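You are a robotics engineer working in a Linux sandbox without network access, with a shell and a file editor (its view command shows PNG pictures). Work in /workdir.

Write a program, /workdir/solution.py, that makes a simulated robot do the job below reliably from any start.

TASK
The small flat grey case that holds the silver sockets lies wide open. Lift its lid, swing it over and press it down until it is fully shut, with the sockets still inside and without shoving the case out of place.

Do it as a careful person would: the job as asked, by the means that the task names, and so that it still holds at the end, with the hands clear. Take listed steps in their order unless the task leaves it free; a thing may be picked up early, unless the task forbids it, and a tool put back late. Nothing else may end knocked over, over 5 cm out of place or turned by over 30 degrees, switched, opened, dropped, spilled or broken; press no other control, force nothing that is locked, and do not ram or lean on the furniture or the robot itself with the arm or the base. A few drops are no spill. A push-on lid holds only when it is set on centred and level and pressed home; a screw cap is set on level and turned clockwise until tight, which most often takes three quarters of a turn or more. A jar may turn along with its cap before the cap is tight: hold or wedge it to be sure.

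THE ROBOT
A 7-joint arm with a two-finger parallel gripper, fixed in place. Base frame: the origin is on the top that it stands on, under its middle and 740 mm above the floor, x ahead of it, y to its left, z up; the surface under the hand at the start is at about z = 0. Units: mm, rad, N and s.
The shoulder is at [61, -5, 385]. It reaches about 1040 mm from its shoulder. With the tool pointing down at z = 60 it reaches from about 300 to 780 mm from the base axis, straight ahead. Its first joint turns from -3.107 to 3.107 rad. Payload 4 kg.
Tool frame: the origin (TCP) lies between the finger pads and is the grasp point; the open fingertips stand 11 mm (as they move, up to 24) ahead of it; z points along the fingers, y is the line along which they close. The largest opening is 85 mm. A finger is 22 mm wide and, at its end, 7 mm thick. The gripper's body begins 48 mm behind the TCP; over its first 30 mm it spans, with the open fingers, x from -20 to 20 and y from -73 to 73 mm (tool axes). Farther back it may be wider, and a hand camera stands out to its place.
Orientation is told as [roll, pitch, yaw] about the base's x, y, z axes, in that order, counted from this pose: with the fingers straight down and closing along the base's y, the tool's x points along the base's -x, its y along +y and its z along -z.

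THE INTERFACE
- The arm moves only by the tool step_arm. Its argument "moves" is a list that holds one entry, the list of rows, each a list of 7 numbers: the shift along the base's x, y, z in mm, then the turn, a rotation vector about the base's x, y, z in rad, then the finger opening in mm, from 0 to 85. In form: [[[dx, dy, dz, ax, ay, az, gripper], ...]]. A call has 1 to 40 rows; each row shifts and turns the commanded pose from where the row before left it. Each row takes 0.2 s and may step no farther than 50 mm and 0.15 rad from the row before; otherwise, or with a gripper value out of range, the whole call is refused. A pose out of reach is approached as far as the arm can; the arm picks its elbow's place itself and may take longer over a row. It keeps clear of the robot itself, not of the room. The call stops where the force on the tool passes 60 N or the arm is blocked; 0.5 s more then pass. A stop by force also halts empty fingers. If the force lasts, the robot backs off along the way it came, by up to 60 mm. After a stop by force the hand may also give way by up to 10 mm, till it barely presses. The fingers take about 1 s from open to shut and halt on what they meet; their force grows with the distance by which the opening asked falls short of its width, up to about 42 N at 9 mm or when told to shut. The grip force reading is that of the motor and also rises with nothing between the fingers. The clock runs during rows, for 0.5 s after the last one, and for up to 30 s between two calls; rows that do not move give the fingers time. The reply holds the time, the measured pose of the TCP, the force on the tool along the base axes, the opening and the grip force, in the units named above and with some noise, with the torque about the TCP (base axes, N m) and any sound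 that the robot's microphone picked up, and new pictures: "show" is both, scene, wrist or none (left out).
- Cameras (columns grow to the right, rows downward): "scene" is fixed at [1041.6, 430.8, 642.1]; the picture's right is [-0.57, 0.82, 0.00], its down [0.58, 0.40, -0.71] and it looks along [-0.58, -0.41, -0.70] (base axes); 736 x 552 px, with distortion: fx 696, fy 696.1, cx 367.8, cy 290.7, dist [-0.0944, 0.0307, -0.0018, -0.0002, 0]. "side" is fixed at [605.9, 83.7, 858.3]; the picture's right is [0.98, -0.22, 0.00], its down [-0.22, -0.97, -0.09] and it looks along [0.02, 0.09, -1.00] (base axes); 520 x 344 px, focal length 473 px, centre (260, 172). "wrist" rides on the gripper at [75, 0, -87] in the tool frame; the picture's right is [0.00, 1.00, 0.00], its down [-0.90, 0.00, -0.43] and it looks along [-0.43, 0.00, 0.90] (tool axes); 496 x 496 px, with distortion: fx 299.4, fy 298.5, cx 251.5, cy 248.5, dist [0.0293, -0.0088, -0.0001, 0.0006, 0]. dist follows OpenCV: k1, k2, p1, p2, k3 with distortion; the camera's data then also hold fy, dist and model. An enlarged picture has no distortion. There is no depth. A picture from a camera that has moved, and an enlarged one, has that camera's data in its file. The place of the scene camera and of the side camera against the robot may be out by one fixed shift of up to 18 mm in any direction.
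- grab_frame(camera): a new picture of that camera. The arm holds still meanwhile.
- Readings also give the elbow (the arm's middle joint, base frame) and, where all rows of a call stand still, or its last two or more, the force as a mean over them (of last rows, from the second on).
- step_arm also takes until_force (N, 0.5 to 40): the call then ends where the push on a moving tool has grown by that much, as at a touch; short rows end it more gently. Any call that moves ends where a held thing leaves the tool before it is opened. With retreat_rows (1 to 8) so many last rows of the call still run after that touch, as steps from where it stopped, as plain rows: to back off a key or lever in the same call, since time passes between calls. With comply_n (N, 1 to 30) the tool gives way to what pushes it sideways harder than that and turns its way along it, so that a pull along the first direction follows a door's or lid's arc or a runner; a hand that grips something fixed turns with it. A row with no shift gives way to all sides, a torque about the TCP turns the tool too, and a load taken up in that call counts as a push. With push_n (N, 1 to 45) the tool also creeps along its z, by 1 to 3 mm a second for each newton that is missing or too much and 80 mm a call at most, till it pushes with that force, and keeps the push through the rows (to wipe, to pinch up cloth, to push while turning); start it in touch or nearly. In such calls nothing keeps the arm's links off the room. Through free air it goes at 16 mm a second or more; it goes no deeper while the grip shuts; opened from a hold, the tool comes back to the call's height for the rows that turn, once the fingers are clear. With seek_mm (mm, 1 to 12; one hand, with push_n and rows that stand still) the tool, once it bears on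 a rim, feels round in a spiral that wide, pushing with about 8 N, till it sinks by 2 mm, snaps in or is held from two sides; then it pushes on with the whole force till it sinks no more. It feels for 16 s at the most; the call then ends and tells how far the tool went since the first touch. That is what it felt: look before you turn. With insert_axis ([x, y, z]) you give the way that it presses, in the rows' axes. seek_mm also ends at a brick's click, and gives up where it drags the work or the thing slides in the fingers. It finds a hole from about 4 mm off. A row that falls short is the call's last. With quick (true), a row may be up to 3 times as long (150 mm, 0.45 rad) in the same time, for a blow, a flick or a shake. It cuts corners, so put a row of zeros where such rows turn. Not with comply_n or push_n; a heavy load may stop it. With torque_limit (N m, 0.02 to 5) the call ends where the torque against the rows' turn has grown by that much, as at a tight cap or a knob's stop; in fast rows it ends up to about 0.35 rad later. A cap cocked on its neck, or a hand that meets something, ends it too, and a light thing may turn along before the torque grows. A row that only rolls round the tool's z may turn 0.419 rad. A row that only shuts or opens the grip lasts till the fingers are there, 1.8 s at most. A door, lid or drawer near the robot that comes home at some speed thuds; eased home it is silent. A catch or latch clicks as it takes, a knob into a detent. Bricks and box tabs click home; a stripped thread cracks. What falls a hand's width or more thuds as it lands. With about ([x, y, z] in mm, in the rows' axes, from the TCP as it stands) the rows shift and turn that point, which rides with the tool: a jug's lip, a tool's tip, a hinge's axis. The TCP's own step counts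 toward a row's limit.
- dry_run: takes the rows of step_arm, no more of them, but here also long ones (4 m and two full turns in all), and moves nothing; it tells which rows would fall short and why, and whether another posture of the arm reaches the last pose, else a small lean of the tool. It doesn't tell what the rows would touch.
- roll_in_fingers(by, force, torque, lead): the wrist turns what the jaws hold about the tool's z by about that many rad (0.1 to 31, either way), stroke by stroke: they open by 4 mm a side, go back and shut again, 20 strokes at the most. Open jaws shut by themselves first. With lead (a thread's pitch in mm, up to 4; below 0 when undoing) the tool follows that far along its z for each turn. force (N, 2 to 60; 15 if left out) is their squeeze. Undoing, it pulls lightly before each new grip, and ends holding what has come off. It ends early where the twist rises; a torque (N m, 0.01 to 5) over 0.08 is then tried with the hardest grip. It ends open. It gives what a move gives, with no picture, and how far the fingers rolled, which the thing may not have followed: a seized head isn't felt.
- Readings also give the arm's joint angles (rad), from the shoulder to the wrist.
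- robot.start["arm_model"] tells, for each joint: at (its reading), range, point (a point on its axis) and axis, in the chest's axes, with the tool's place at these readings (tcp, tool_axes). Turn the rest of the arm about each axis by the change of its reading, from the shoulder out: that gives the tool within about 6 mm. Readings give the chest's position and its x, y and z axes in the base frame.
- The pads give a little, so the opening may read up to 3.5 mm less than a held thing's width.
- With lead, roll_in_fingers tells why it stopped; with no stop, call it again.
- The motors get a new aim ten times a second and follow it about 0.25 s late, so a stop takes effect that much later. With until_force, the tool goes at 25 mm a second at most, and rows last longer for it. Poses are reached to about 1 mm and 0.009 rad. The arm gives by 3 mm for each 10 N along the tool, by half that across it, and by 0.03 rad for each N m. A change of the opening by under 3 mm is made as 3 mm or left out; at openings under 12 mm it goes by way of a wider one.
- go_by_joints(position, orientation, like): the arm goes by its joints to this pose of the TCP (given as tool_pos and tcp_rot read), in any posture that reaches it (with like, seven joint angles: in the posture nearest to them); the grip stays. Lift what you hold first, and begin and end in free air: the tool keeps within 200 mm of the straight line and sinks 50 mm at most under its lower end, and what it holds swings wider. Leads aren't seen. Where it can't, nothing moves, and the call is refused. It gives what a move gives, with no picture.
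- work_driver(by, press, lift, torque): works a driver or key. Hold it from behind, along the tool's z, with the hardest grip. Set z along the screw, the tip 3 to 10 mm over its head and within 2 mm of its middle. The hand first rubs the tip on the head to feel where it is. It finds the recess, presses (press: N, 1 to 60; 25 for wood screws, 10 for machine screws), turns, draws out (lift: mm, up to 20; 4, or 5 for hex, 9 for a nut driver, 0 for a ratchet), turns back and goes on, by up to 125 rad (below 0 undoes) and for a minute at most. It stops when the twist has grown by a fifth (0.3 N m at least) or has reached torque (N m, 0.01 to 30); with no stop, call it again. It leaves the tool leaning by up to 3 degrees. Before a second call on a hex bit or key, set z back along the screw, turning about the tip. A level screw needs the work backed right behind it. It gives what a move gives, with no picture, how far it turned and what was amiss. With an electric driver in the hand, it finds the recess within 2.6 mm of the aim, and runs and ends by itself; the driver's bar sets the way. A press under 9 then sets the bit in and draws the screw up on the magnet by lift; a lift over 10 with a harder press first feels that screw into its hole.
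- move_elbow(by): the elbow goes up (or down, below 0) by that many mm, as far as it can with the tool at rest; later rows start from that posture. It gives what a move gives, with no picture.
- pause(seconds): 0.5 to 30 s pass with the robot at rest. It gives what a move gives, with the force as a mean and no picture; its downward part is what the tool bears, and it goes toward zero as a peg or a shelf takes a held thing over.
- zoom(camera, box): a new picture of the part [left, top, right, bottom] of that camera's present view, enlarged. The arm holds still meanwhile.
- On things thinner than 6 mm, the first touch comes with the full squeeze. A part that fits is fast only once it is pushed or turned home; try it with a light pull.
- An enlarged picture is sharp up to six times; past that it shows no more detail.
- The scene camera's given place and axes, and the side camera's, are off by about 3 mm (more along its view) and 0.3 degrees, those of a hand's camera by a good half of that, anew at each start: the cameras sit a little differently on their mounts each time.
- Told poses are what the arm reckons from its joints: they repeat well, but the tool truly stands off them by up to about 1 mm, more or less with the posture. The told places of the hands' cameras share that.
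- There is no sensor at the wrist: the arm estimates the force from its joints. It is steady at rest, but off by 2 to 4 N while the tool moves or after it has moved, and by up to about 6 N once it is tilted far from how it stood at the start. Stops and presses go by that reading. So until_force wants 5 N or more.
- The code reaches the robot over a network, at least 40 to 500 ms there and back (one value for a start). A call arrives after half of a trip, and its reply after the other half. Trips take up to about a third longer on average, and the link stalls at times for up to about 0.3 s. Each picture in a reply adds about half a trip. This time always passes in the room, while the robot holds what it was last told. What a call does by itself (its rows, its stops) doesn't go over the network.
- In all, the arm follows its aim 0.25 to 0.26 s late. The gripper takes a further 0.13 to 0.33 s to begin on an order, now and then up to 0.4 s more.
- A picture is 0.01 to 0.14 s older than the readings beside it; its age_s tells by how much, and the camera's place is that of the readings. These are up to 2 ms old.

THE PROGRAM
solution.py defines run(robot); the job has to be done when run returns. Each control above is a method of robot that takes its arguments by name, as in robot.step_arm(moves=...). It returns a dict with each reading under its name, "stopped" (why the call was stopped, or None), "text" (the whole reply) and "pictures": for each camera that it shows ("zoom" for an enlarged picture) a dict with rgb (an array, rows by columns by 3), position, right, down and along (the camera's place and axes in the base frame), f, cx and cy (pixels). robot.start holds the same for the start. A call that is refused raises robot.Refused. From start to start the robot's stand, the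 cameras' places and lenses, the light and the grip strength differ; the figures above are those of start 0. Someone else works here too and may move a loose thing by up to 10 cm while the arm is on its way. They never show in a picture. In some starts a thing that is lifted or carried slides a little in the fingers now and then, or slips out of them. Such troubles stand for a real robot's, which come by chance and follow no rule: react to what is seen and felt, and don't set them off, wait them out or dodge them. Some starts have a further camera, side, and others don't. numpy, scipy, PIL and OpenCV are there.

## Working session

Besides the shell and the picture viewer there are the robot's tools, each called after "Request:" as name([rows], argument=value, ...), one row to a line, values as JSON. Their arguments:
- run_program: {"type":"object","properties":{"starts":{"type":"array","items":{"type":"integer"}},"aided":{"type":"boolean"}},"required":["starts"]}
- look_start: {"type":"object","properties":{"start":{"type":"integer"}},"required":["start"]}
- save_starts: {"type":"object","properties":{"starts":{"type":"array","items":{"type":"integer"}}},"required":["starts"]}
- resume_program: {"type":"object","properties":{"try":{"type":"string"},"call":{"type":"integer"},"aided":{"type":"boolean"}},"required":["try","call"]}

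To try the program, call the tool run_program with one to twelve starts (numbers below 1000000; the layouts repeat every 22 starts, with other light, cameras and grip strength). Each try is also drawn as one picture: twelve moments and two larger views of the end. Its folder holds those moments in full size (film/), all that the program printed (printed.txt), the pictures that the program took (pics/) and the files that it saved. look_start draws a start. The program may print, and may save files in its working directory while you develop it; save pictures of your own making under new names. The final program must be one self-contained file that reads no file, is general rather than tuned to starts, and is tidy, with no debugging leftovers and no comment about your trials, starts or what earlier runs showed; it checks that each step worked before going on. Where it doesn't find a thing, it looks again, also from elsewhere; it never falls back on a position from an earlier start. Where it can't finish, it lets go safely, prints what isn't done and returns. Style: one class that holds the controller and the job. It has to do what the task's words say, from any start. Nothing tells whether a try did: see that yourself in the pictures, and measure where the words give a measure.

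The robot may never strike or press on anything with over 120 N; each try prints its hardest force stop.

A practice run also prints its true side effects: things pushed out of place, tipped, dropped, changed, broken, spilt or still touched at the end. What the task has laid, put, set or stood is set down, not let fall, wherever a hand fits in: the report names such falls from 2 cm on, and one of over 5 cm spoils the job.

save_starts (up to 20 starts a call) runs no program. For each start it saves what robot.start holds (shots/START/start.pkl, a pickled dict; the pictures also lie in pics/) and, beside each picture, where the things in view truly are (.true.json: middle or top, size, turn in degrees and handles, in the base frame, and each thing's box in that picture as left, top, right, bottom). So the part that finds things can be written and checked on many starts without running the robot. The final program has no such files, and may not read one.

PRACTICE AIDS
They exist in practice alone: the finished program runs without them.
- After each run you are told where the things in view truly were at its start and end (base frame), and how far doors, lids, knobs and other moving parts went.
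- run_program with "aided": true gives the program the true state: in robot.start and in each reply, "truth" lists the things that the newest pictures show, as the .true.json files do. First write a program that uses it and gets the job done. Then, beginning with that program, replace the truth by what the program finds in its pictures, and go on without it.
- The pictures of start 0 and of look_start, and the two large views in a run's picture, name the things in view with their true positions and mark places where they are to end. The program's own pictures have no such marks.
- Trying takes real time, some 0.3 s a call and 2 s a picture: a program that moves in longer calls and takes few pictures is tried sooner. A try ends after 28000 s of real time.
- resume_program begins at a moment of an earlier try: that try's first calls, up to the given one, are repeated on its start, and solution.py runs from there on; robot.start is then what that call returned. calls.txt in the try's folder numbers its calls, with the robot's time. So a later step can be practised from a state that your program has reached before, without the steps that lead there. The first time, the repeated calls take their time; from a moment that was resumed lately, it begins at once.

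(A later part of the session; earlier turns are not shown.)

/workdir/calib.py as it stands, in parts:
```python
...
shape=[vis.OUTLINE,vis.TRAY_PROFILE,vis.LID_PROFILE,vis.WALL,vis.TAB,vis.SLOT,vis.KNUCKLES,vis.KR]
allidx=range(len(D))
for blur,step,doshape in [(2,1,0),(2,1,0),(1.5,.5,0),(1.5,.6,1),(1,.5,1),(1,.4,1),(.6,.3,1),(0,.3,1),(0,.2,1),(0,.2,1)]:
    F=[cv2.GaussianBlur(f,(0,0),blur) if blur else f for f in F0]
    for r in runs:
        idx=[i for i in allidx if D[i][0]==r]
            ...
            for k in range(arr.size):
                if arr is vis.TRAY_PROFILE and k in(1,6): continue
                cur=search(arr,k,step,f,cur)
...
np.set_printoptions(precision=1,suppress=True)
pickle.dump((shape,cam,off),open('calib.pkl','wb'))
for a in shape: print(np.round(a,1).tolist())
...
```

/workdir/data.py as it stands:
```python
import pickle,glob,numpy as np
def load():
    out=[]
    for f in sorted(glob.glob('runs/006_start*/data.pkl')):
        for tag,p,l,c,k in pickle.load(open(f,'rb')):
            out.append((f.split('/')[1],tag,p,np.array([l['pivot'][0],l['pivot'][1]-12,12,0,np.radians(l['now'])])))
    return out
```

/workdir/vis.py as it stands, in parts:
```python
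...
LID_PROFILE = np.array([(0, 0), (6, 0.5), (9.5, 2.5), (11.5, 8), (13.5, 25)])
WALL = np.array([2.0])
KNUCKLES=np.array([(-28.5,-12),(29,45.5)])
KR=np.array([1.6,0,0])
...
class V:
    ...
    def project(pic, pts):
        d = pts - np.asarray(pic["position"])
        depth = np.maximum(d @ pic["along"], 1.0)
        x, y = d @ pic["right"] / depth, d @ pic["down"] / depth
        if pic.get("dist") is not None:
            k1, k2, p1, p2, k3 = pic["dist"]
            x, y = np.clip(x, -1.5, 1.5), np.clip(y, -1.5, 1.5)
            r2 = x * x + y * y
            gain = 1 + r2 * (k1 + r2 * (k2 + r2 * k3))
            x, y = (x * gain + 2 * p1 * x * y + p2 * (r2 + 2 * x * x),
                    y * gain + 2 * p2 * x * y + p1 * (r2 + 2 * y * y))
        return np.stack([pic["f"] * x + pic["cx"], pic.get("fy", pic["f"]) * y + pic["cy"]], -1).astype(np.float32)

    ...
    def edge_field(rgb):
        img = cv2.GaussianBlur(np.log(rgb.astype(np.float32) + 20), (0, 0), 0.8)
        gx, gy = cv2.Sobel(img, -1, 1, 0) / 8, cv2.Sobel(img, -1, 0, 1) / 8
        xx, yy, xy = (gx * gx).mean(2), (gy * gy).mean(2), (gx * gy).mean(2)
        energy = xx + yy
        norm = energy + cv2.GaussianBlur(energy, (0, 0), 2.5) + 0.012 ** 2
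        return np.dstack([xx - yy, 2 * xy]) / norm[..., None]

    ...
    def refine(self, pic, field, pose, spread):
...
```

View /workdir/pics/m.png

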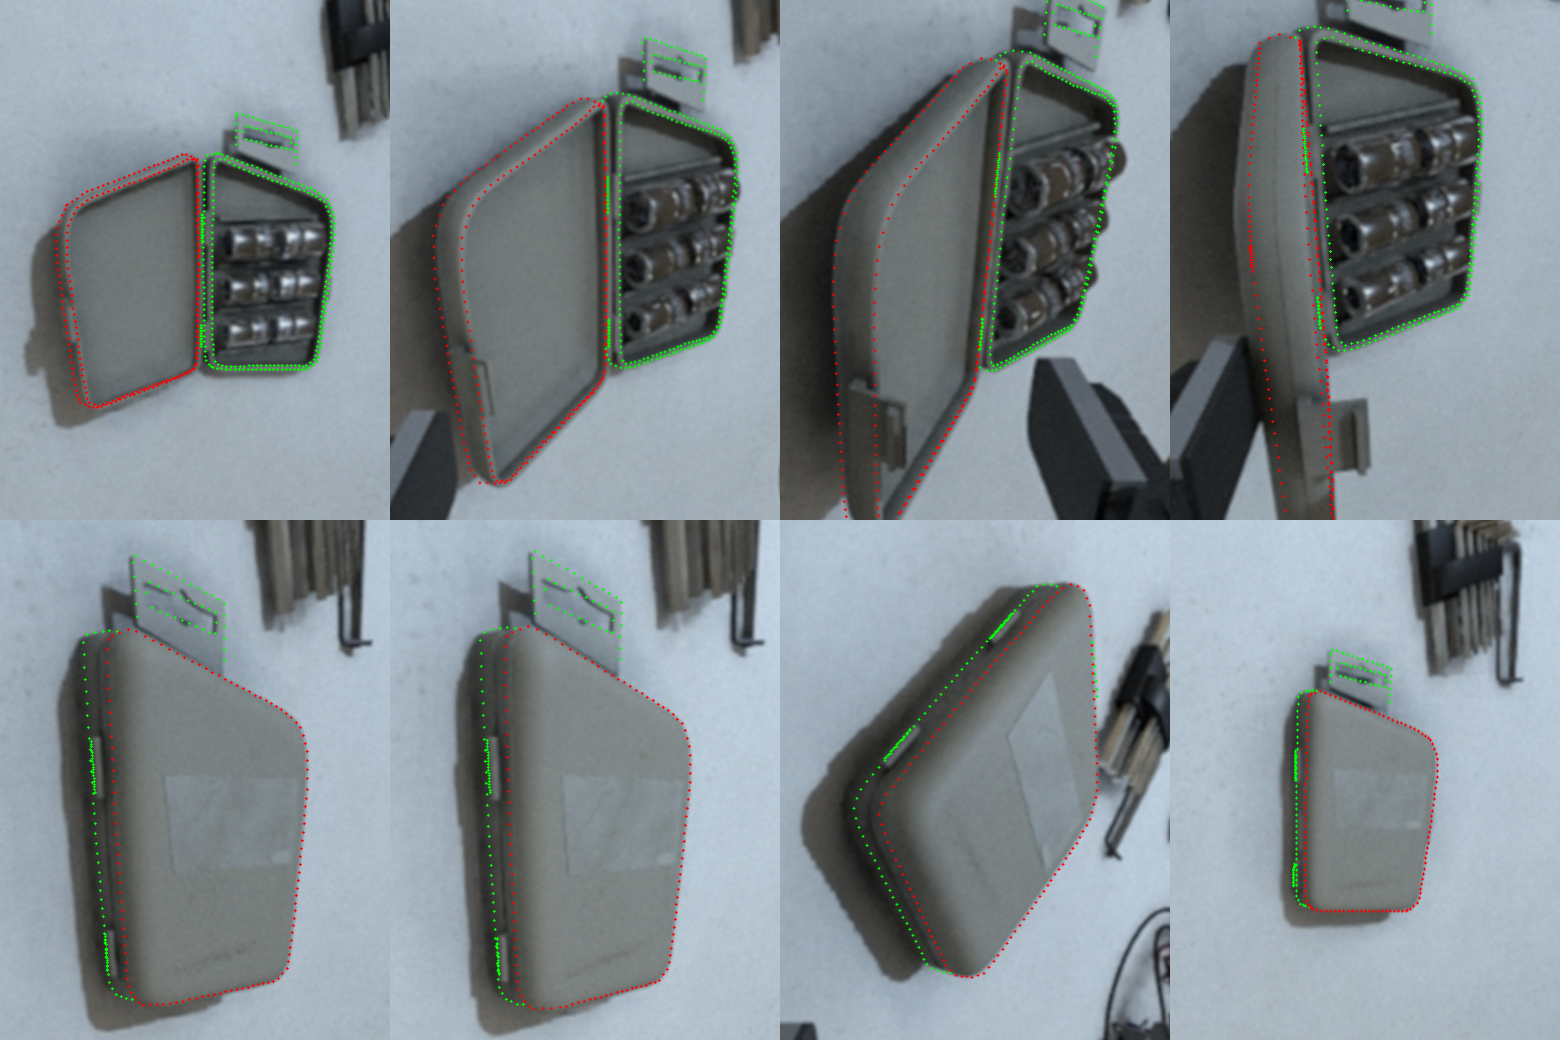

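```bash
cd /workdir; python3 - <<'EOF'
s=open('vis.py').read()
s=s.replace("WALL = np.array([2.0])","WALL = np.array([2.0,2.6])").replace("WALL[0]","WALL[on_lid]")
open('vis.py','w').write(s)
s=open('calib.py').read()
s=s.replace("allidx=range(len(D))","""allidx=range(len(D))
old,cam,off=pickle.load(open('calib.pkl','rb'))
for k in (0,1,2,4,5): shape[k][:]=old[k]
vis.LID_PROFILE[3]=(12.5,8); vis.LID_PROFILE[4]=(15,25); vis.KR[:]=(1.6,0,0)""")
s=s.replace("[(2,1,0),(2,1,0),(1.5,.5,0),(1.5,.6,1),(1,.5,1),(1,.4,1),(.6,.3,1),(0,.3,1),(0,.2,1),(0,.2,1)]","[(.6,.5,1),(0,.5,1),(0,.3,1),(0,.3,1),(0,.2,1),(0,.2,1)]")
s=s.replace("if arr is vis.TRAY_PROFILE and k in(1,6): continue","if (arr is vis.TRAY_PROFILE and k in(1,6)) or (arr is vis.KR and k==0): continue")
s=s.replace("open('calib.pkl','wb')","open('calib2.pkl','wb')")
open('calib2.py','w').write(s)
EOF
python3 calib2.py
cat > t1.py <<'EOF'
import vis,pickle
from vis import *; from data import load; import time,sys
old,cam,off=pickle.load(open('calib2.pkl','rb'))
for a,b in zip([vis.OUTLINE,vis.TRAY_PROFILE,vis.LID_PROFILE,vis.WALL,vis.TAB,vis.SLOT,vis.KNUCKLES,vis.KR],old): a[:]=b
v=V(); ims=[]; res={}; rng=np.random.default_rng(1)
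for run,tag,p,T in load():
    F=v.edge_field(p['rgb'])
    for k in range(3):
        pose,s=v.refine(p,F,T+rng.normal(size=5)*[2,2,0,.02,.03],[4,4,1,.04,.04])
        d=pose-T; d[3:]=np.degrees(d[3:]); res.setdefault(tag,[]).append([*d,s])
np.set_printoptions(precision=2,suppress=True)
for t,r in res.items(): print(t,np.mean(r,0),np.std(r,0))
EOF
python3 t1.py
```

```text
0.6 0.383709130063653
0 0.4125943295657635
0 0.4140716016292572
0 0.4148101147264242
0 0.4170504491776228
0 0.41868184693157673
[[4.0, -33.7], [3.4, -18.0], [2.8, 21.1], [3.7, 60.4], [3.8, 70.0], [9.9, 71.0], [17.8, 67.0], [39.0, 60.9], [66.6, 53.8], [75.5, 49.6], [81.0, 41.8], [83.4, 29.2], [81.9, 0.8], [80.4, -28.4], [78.5, -43.6], [71.1, -48.0], [53.3, -45.1], [14.7, -41.2], [5.8, -38.9]]
[[-1.0, 0.0], [-7.8, -0.1], [-11.0, 2.6], [-12.0, 5.5]]
[[0.6, 1.4], [5.2, 0.1], [11.0, 2.1], [11.5, 8.5], [13.8, 24.5]]
[2.0, 1.8]
[[18.4, 73.6, -1.7], [17.5, 89.0, -2.1], [53.5, 82.1, -1.3], [53.8, 63.6, -1.3]]
[[21.6, 79.6, -2.4], [22.6, 83.4, -1.7], [50.5, 78.7, -1.0], [50.0, 73.3, -1.2], [22.7, 77.9, -2.0]]
[[-27.3, -12.3], [28.7, 45.0]]
[1.6, -0.5, -0.2]
[ 1.   1.   0.5  1.  -2.1 -1.3] [-0.4 -0.7 -0.5  0.2 -0.1 -0.6  1.2 -0.1 -0.1  0. ]
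[-1.  -1.  -4.1  2.4 -0.3  0. ] [ 0.2 -0.4 -0.2  0.4 -0.4 -0.2 -0.1 -0.3 -0.5  0. ]
[ 0.  -1.5  0.  -0.7 -1.3  0.4] [-0.3 -0.1 -0.2 -0.1  0.1 -0.1 -0.3 -0.8 -0.3  0. ]
[ 0.3 -1.  -2.7  1.   0.  -1.6] [ 0.4 -0.4 -0.5  0.7 -0.3 -0.5  1.2 -0.2 -0.4  0. ]
[-0.7  0.3  2.3 -1.8 -1.1 -1. ] [-0.4 -0.9 -0.2 -0.2 -0.4 -0.2  0.2  0.2 -0.4  0. ]
survey [-0.28 -1.   -1.75  0.32  0.81  0.41] [1.51 1.98 1.94 0.22 2.03 0.01]
hover [-0.48 -0.47 -0.66  0.   -0.9   0.46] [2.31 1.63 1.43 0.24 0.33 0.01]
pre [-0.46 -0.49 -0.22  0.46 -0.51  0.44] [2.11 1.58 1.54 0.15 0.09 0.  ]
mid [ 0.34 -0.94 -2.05 -0.86 -1.26  0.39] [2.68 1.14 2.11 0.49 0.7  0.01]
rest [ 2.68 -1.67  0.16  0.3  -2.02  0.43] [2.54 1.28 1.13 0.57 1.83 0.05]
shut [ 4.2  -2.25  0.87 -0.26 -2.98  0.43] [3.1  2.   1.35 0.18 2.43 0.05]
shutside [16.15 14.07 -3.03 -0.78 -5.95  0.38] [2.11 3.68 1.75 0.78 0.9  0.01]
shutsurvey [ 5.56 -1.7  -1.91 -0.01 -5.08  0.42] [3.23 1.82 1.11 0.9  2.82 0.01]
```

```bash
cd /workdir; cat > vis2.py <<'EOF'
import cv2
import numpy as np

HINGE_Z = 12.0
OUTLINE = np.array([(4, -33.5), (3.3, -18), (2.8, 21), (3.3, 60), (4, 69.5), (9.5, 71), (18, 67.5), (39, 61),
                    (66.5, 53.8), (75.5, 49.6), (81, 41.8), (83.3, 29), (82, 1), (80.4, -28.5), (78.5, -43.6),
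                    (71.5, -48), (53, -45.2), (14.5, -41.2), (6, -39)])
TRAY_PROFILE = ((-1, 0), (-7.8, 0), (-11, 2.6), (-12, 5.5))
LID_PROFILE = ((0.6, 1.4), (5.2, 0), (11, 2.1), (11.8, 8.5), (13.8, 24.5))
WALL = 2.0
TAB = np.array([(18.4, 73.6, -1.7), (17.5, 89, -1.7), (53.5, 82, -1.7), (53.8, 63.6, -1.7)])
TAB_SLOT = np.array([(22, 78.8, -1.7), (22.3, 83.4, -1.7), (50.5, 78.7, -1.7), (50, 73.3, -1.7), (22, 78.8, -1.7)])
KNUCKLES = ((-27.5, -12), (29, 45))
KNUCKLE_RADIUS = 1.6
BENCH = ((200, 1080), (-520, 720))

class V:
    @staticmethod
    def project(pic, pts):
        d = pts - np.asarray(pic["position"])
        depth = np.maximum(d @ pic["along"], 1.0)
        x, y = np.clip(d @ pic["right"] / depth, -1.5, 1.5), np.clip(d @ pic["down"] / depth, -1.5, 1.5)
        if pic.get("dist") is not None:
            k1, k2, p1, p2, k3 = pic["dist"]
            r2 = x * x + y * y
            gain = 1 + r2 * (k1 + r2 * (k2 + r2 * k3))
            x, y = (x * gain + 2 * p1 * x * y + p2 * (r2 + 2 * x * x),
                    y * gain + 2 * p2 * x * y + p1 * (r2 + 2 * y * y))
        return np.stack([pic["f"] * x + pic["cx"], pic.get("fy", pic["f"]) * y + pic["cy"]], -1).astype(np.float32)

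    @staticmethod
    def place(pose, pts, on_lid):
        x, y, z, yaw, angle = (np.asarray(pose)[..., k, None] for k in range(5))
        a, b, h = np.asarray(pts, float).T
        cos, sin = np.where(on_lid, np.cos(angle), 1.0), np.where(on_lid, np.sin(angle), 0.0)
        a, h = a * cos - h * sin, a * sin + h * cos
        return np.stack([x + a * np.cos(yaw) - b * np.sin(yaw), y + a * np.sin(yaw) + b * np.cos(yaw), z + h], -1)

    @staticmethod
    def ring(height, inset):
        middle, half = np.array((41.0, 8.0)), np.array((40.0, 54.0))
        flat = middle + (OUTLINE - middle) * (1 - inset / half)
        return np.column_stack([flat, np.full(len(flat), height)])

    @staticmethod
    def sample(line, spacing):
        length = np.r_[0, np.cumsum(np.linalg.norm(np.diff(line, axis=0), axis=1))]
        at = np.arange(spacing / 2, length[-1] - 1, spacing)
        return np.array([[np.interp(at + s, length, c) for c in line.T] for s in (0, 1)]).transpose(2, 0, 1)

    def silhouette(self, pic, pose, solid, on_lid):
        pixels = self.project(pic, self.place(pose, solid, on_lid))
        hull = cv2.convexHull(pixels, returnPoints=False).ravel()
        return solid[np.r_[hull, hull[0]]], pixels[hull]

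    def edges(self, pic, pose, spacing):
        eye = np.asarray(pic["position"]) - pose[:3]
        bearing = np.arctan2(eye[2], eye[:2] @ (np.cos(pose[3]), np.sin(pose[3])))
        lines, covers = [(TAB, 0), (TAB_SLOT, 0)], []
        for on_lid, profile in enumerate((TRAY_PROFILE, LID_PROFILE)):
            line, cover = self.silhouette(pic, pose, np.vstack([self.ring(*p) for p in profile]), on_lid)
            lines.append((line, on_lid))
            covers.append(cover)
            if bearing < pose[4]:
                rim = self.ring(profile[0][0], WALL)
                lines.append((np.vstack([rim, rim[:1]]), on_lid))
        lid_in_front = bearing > pose[4] / 2
        pairs, flags = [], []
        for line, on_lid in lines:
            pair = self.sample(line, spacing)
            if on_lid != lid_in_front:
                pixels = self.project(pic, self.place(pose, pair[:, 0], on_lid))
                pair = pair[[cv2.pointPolygonTest(covers[1 - on_lid], tuple(p), False) < 0 for p in pixels]]
            pairs.append(pair)
            flags += [on_lid] * len(pair)
        circle = KNUCKLE_RADIUS * np.exp(2j * np.pi * np.arange(12) / 12)
        for ends in KNUCKLES:
            barrel = np.array([(c.real, b, c.imag) for c in circle for b in ends])
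            pairs.append(self.sample(self.silhouette(pic, pose, barrel, 0)[0], spacing / 2))
            flags += [0] * len(pairs[-1])
        return np.concatenate(pairs), np.array(flags, bool)

    @staticmethod
    def edge_field(rgb):
        img = cv2.GaussianBlur(np.log(rgb.astype(np.float32) + 20), (0, 0), 0.8)
        gx, gy = cv2.Sobel(img, -1, 1, 0) / 8, cv2.Sobel(img, -1, 0, 1) / 8
        xx, yy, xy = (gx * gx).mean(2), (gy * gy).mean(2), (gx * gy).mean(2)
        energy = xx + yy
        norm = energy + cv2.GaussianBlur(energy, (0, 0), 2.5) + 0.012 ** 2
        return np.dstack([xx - yy, 2 * xy]) / norm[..., None]

    @staticmethod
    def edge_code(step):
        turn = 2 * np.arctan2(step[..., 1], step[..., 0])
        return -np.stack([np.cos(turn), np.sin(turn)], -1).astype(np.float32)

    def scorer(self, pic, field, pose, spacing=4.0):
        pairs, on_lid = self.edges(pic, pose, spacing)
        ends = [self.project(pic, self.place(pose, pairs[:, k], on_lid)) for k in (0, 1)]
        codes = self.edge_code(ends[1] - ends[0])
        def score(poses):
            pixels = self.project(pic, self.place(poses, pairs[:, 0], on_lid))
            return (cv2.remap(field, pixels, None, cv2.INTER_LINEAR) * codes).sum(2).mean(1)
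        return score

    def polish(self, pic, field, pose):
        rng = np.random.default_rng(0)
        cov = np.diag(np.square([1.0, 1.0, 0.7, 0.02, 0.02]))
        score = self.scorer(pic, field, pose)
        for _ in range(7):
            tries = rng.multivariate_normal(pose, cov, 70)
            best = tries[np.argsort(-score(tries))[:8]]
            cov = (best - pose).T @ (best - pose) / len(best) + 0.1 * cov
            pose = best.mean(0)
        return float(self.scorer(pic, field, pose)(pose[None])[0]), pose

    def fit(self, pic, guess, angles, shift=8.0, turn=0.0):
        field = self.edge_field(pic["rgb"])
        steps = np.arange(-shift, shift + 0.1, 1.0)
        grid = np.zeros((len(steps) ** 2, 5))
        grid[:, :2] = np.stack(np.meshgrid(steps, steps), -1).reshape(-1, 2)
        seeds = []
        for angle in angles:
            for yaw in guess[3] + np.linspace(-turn, turn, 1 + 2 * round(turn / 0.04)):
                pose = np.array([guess[0], guess[1], HINGE_Z, yaw, angle])
                scores = self.scorer(pic, field, pose, 6.0)(pose + grid)
                seeds.append((scores.max(), pose + grid[scores.argmax()]))
        seeds.sort(key=lambda s: -s[0])
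        return max((self.polish(pic, field, pose) for _, pose in seeds[:3]), key=lambda s: s[0])

    def scan(self, pic, angle, count=4):
        cell, layer, pad = 4.0, 8.0, 36
        xs, ys = (np.arange(lo, hi, cell / 2) for lo, hi in BENCH)
        ground = np.stack(np.meshgrid(xs, ys), -1)
        maps = {}
        def plan_view(level):
            if level not in maps:
                pixels = self.project(pic, np.dstack([ground, np.full(ground.shape[:2], level * layer)]))
                flat = cv2.remap(pic["rgb"], pixels, None, cv2.INTER_LINEAR, borderMode=cv2.BORDER_REPLICATE)
                inside = ((pixels > 0) & (pixels < pic["rgb"].shape[1::-1])).all(2)
                field = cv2.GaussianBlur(self.edge_field(flat) * inside[..., None], (0, 0), 0.8)[::2, ::2]
                maps[level] = np.pad(field.transpose(2, 0, 1), ((0, 0), (pad, pad), (pad, pad)))
            return maps[level]
        eye = np.asarray(pic["position"])
        centre = eye + pic["along"] * (HINGE_Z - eye[2]) / min(pic["along"][2], -0.3)
        rows, cols = ground[::2, ::2].shape[:2]
        best, best_yaw = np.zeros((rows, cols)), np.zeros((rows, cols))
        for yaw in np.radians(np.arange(-180, 180, 5)):
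            pose = np.array([*centre[:2], HINGE_Z, yaw, angle])
            pairs, on_lid = self.edges(pic, pose, 9.0)
            first, second = (self.place(pose, pairs[:, k], on_lid) for k in (0, 1))
            second = eye + (second - eye) * ((first[:, 2] - eye[2]) / (second[:, 2] - eye[2]))[:, None]
            cells = np.rint((first - centre)[:, :2] / cell).astype(int) + pad
            total = np.zeros((rows, cols), np.float32)
            for (i, j), z, code in zip(cells, first[:, 2], self.edge_code(second - first) / len(first)):
                part = plan_view(round(z / layer))[:, j:j + rows, i:i + cols]
                total += code[0] * part[0] + code[1] * part[1]
            best_yaw[total > best] = yaw
            best = np.maximum(best, total)
        found = []
        for _ in range(count):
            j, i = np.unravel_index(best.argmax(), best.shape)
            found.append((best[j,i],np.array([xs[2 * i], ys[2 * j], HINGE_Z, best_yaw[j, i], angle])))
            best[max(j - 2, 0):j + 3, max(i - 2, 0):i + 3] = 0
        return found

    def draw(self, pic, pose, zoom=2, size=None):
        pairs, on_lid = self.edges(pic, pose, 3.0)
        px = self.project(pic, self.place(pose, pairs[:, 0], on_lid))
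        im = cv2.resize(np.ascontiguousarray(pic['rgb'][:, :, ::-1]), None, fx=zoom, fy=zoom, interpolation=cv2.INTER_CUBIC)
        for p, l in zip((px + .5) * zoom - .5, on_lid):
            cv2.circle(im, (int(round(p[0])), int(round(p[1]))), 1, (0, 0, 255) if l else (0, 255, 0), -1)
        if size:
            c = ((px.min(0) + px.max(0)) / 2 * zoom)
            im = cv2.getRectSubPix(im, size, (float(c[0]), float(c[1])))
        return im
EOF
cat > t1.py <<'EOF'
from vis2 import *; from data import load; import time,sys
v=V(); ims=[]; res={}; rng=np.random.default_rng(1); t0=time.time(); n=0
for run,tag,p,T in load():
    for k in range(3):
        ang=np.radians([0,2,4,6,9,12]) if T[4]<1 else T[4]+np.radians([-3,0,3])
        s,pose=v.fit(p,T+rng.normal(size=5)*[2,2,0,.01,0],ang); n+=1
        d=pose-T; d[3:]=np.degrees(d[3:]); res.setdefault(tag,[]).append([*d,s])
np.set_printoptions(precision=2,suppress=True)
for t,r in res.items(): print(t,np.mean(r,0),np.std(r,0))
print((time.time()-t0)/n)
EOF
python3 t1.py
cat > t2.py <<'EOF'
from vis2 import *; import time,sys,pickle,json
v=V(); np.set_printoptions(precision=2,suppress=True)
for i in range(int(sys.argv[1]),int(sys.argv[2])):
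    s=pickle.load(open(f'shots/{i}/start.pkl','rb'))
    l=[o for o in json.load(open(f'shots/{i}/pics/000_scene.true.json'))['things'] if o['name']=='socket case lid'][0]
    T=np.array([l['pivot'][0],150])
    out=f'{i:2d}'; t0=time.time()
    for cam in ('scene','side','wrist'):
        p=s['pictures'][cam]; c=v.scan(p,np.radians(165),6)
        f=[v.fit(p,g,[g[4]],4,0.04) for _,g in c]
        ok=lambda g: np.linalg.norm(g[:2]-T)<30 and abs(g[3])<0.2
        good=[a for a,g in f if ok(g)]; bad=[a for a,g in f if not ok(g)]
        rank=[k for k,(a,g) in enumerate(c) if ok(g)]
        e=np.linalg.norm(max(f,key=lambda a:a[0])[1][:2]-T)
        out+=f' | {cam} r{rank[0] if rank else "-"} {max(good,default=0):.2f}/{max(bad,default=0):.2f} e{e:3.0f}'
    print(out,'%.1fs'%(time.time()-t0),flush=True)
EOF
export OMP_NUM_THREADS=1 OPENBLAS_NUM_THREADS=1; python3 t2.py 0 12 > o1 & python3 t2.py 12 24 > o2; wait; cat o1 o2
```

```text
survey [-1.87 -3.16 -0.77  0.05  0.92  0.4 ] [1.69 3.2  0.89 0.2  1.06 0.01]
hover [ 0.32 -0.65 -0.95  0.13 -0.24  0.44] [1.81 1.6  1.27 0.38 0.3  0.  ]
pre [-0.12 -0.61 -0.54  0.7  -0.47  0.42] [1.86 1.52 1.37 0.11 0.18 0.01]
mid [-0.51 -1.06 -0.87 -0.73 -1.05  0.37] [1.71 1.21 1.27 0.47 0.75 0.01]
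rest [-0.09 -0.81 -0.35 -0.33  0.01  0.47] [1.97 1.35 1.28 0.14 0.22 0.01]
shut [ 0.15 -0.85 -0.31 -0.37 -0.05  0.48] [1.58 1.67 1.17 0.14 0.16 0.01]
shutside [ 0.39  0.56 -0.04 -0.66  0.18  0.45] [1.83 1.38 0.9  0.13 0.3  0.01]
shutsurvey [ 0.25 -0.71 -2.   -0.21  0.19  0.4 ] [1.63 1.84 1.35 0.48 1.6  0.01]
0.08813027143478394
 0 | scene r0 0.41/0.21 e  6 | side r0 0.37/0.25 e  9 | wrist r0 0.42/0.25 e  1 5.0s
 1 | scene r0 0.43/0.22 e  5 | side r0 0.33/0.22 e  5 | wrist r0 0.34/0.26 e  4 4.7s
 2 | scene r0 0.36/0.25 e 10 | side r0 0.35/0.21 e  3 | wrist r0 0.34/0.25 e  3 5.0s
 3 | scene r0 0.38/0.25 e  5 | side r0 0.37/0.22 e  7 | wrist r0 0.38/0.27 e  3 5.3s
 4 | scene r0 0.43/0.24 e  8 | side r0 0.36/0.23 e  3 | wrist r0 0.33/0.21 e  6 5.2s
 5 | scene r0 0.37/0.23 e  5 | side r0 0.35/0.26 e 10 | wrist r- 0.00/0.19 e317 4.8s
 6 | scene r0 0.39/0.25 e  9 | side r0 0.36/0.24 e 10 | wrist r0 0.35/0.20 e  1 4.6s
 7 | scene r0 0.41/0.24 e  2 | side r0 0.36/0.23 e  3 | wrist r- 0.00/0.26 e424 4.3s
 8 | scene r0 0.42/0.24 e  3 | side r0 0.37/0.24 e  2 | wrist r0 0.34/0.25 e  2 4.6s
 9 | scene r0 0.42/0.23 e  6 | side r0 0.35/0.23 e  7 | wrist r0 0.39/0.23 e  3 4.7s
10 | scene r0 0.37/0.24 e 12 | side r0 0.36/0.23 e  6 | wrist r- 0.00/0.24 e403 4.7s
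11 | scene r0 0.40/0.25 e  8 | side r0 0.38/0.26 e  6 | wrist r0 0.40/0.22 e 10 5.3s
12 | scene r0 0.37/0.25 e 19 | side r0 0.32/0.23 e  9 | wrist r0 0.32/0.19 e 10 4.9s
13 | scene r0 0.44/0.25 e  8 | side r0 0.37/0.23 e  3 | wrist r0 0.29/0.19 e  6 4.7s
14 | scene r0 0.42/0.22 e  6 | side r0 0.36/0.22 e  4 | wrist r- 0.00/0.24 e422 4.9s
15 | scene r0 0.38/0.24 e  8 | side r0 0.40/0.23 e  8 | wrist r0 0.37/0.26 e  3 5.1s
16 | scene r0 0.35/0.25 e 18 | side r0 0.36/0.22 e  3 | wrist r- 0.00/0.26 e402 5.1s
17 | scene r0 0.37/0.22 e  6 | side r0 0.40/0.24 e  3 | wrist r0 0.34/0.20 e  7 5.1s
18 | scene r0 0.39/0.25 e 13 | side r0 0.36/0.23 e  4 | wrist r0 0.37/0.28 e  6 4.6s
19 | scene r0 0.41/0.25 e 15 | side r0 0.37/0.24 e  8 | wrist r- 0.00/0.24 e432 4.4s
20 | scene r0 0.40/0.27 e  6 | side r0 0.34/0.22 e 10 | wrist r0 0.30/0.20 e  5 4.9s
21 | scene r0 0.41/0.24 e  7 | side r0 0.40/0.24 e  9 | wrist r- 0.00/0.21 e417 4.8s
22 | scene r0 0.37/0.27 e  9 | side r0 0.34/0.24 e  4 | wrist r0 0.31/0.17 e  1 4.4s
23 | scene r0 0.37/0.20 e 13 | side r0 0.36/0.23 e  3 | wrist r0 0.39/0.22 e  5 5.3s
```

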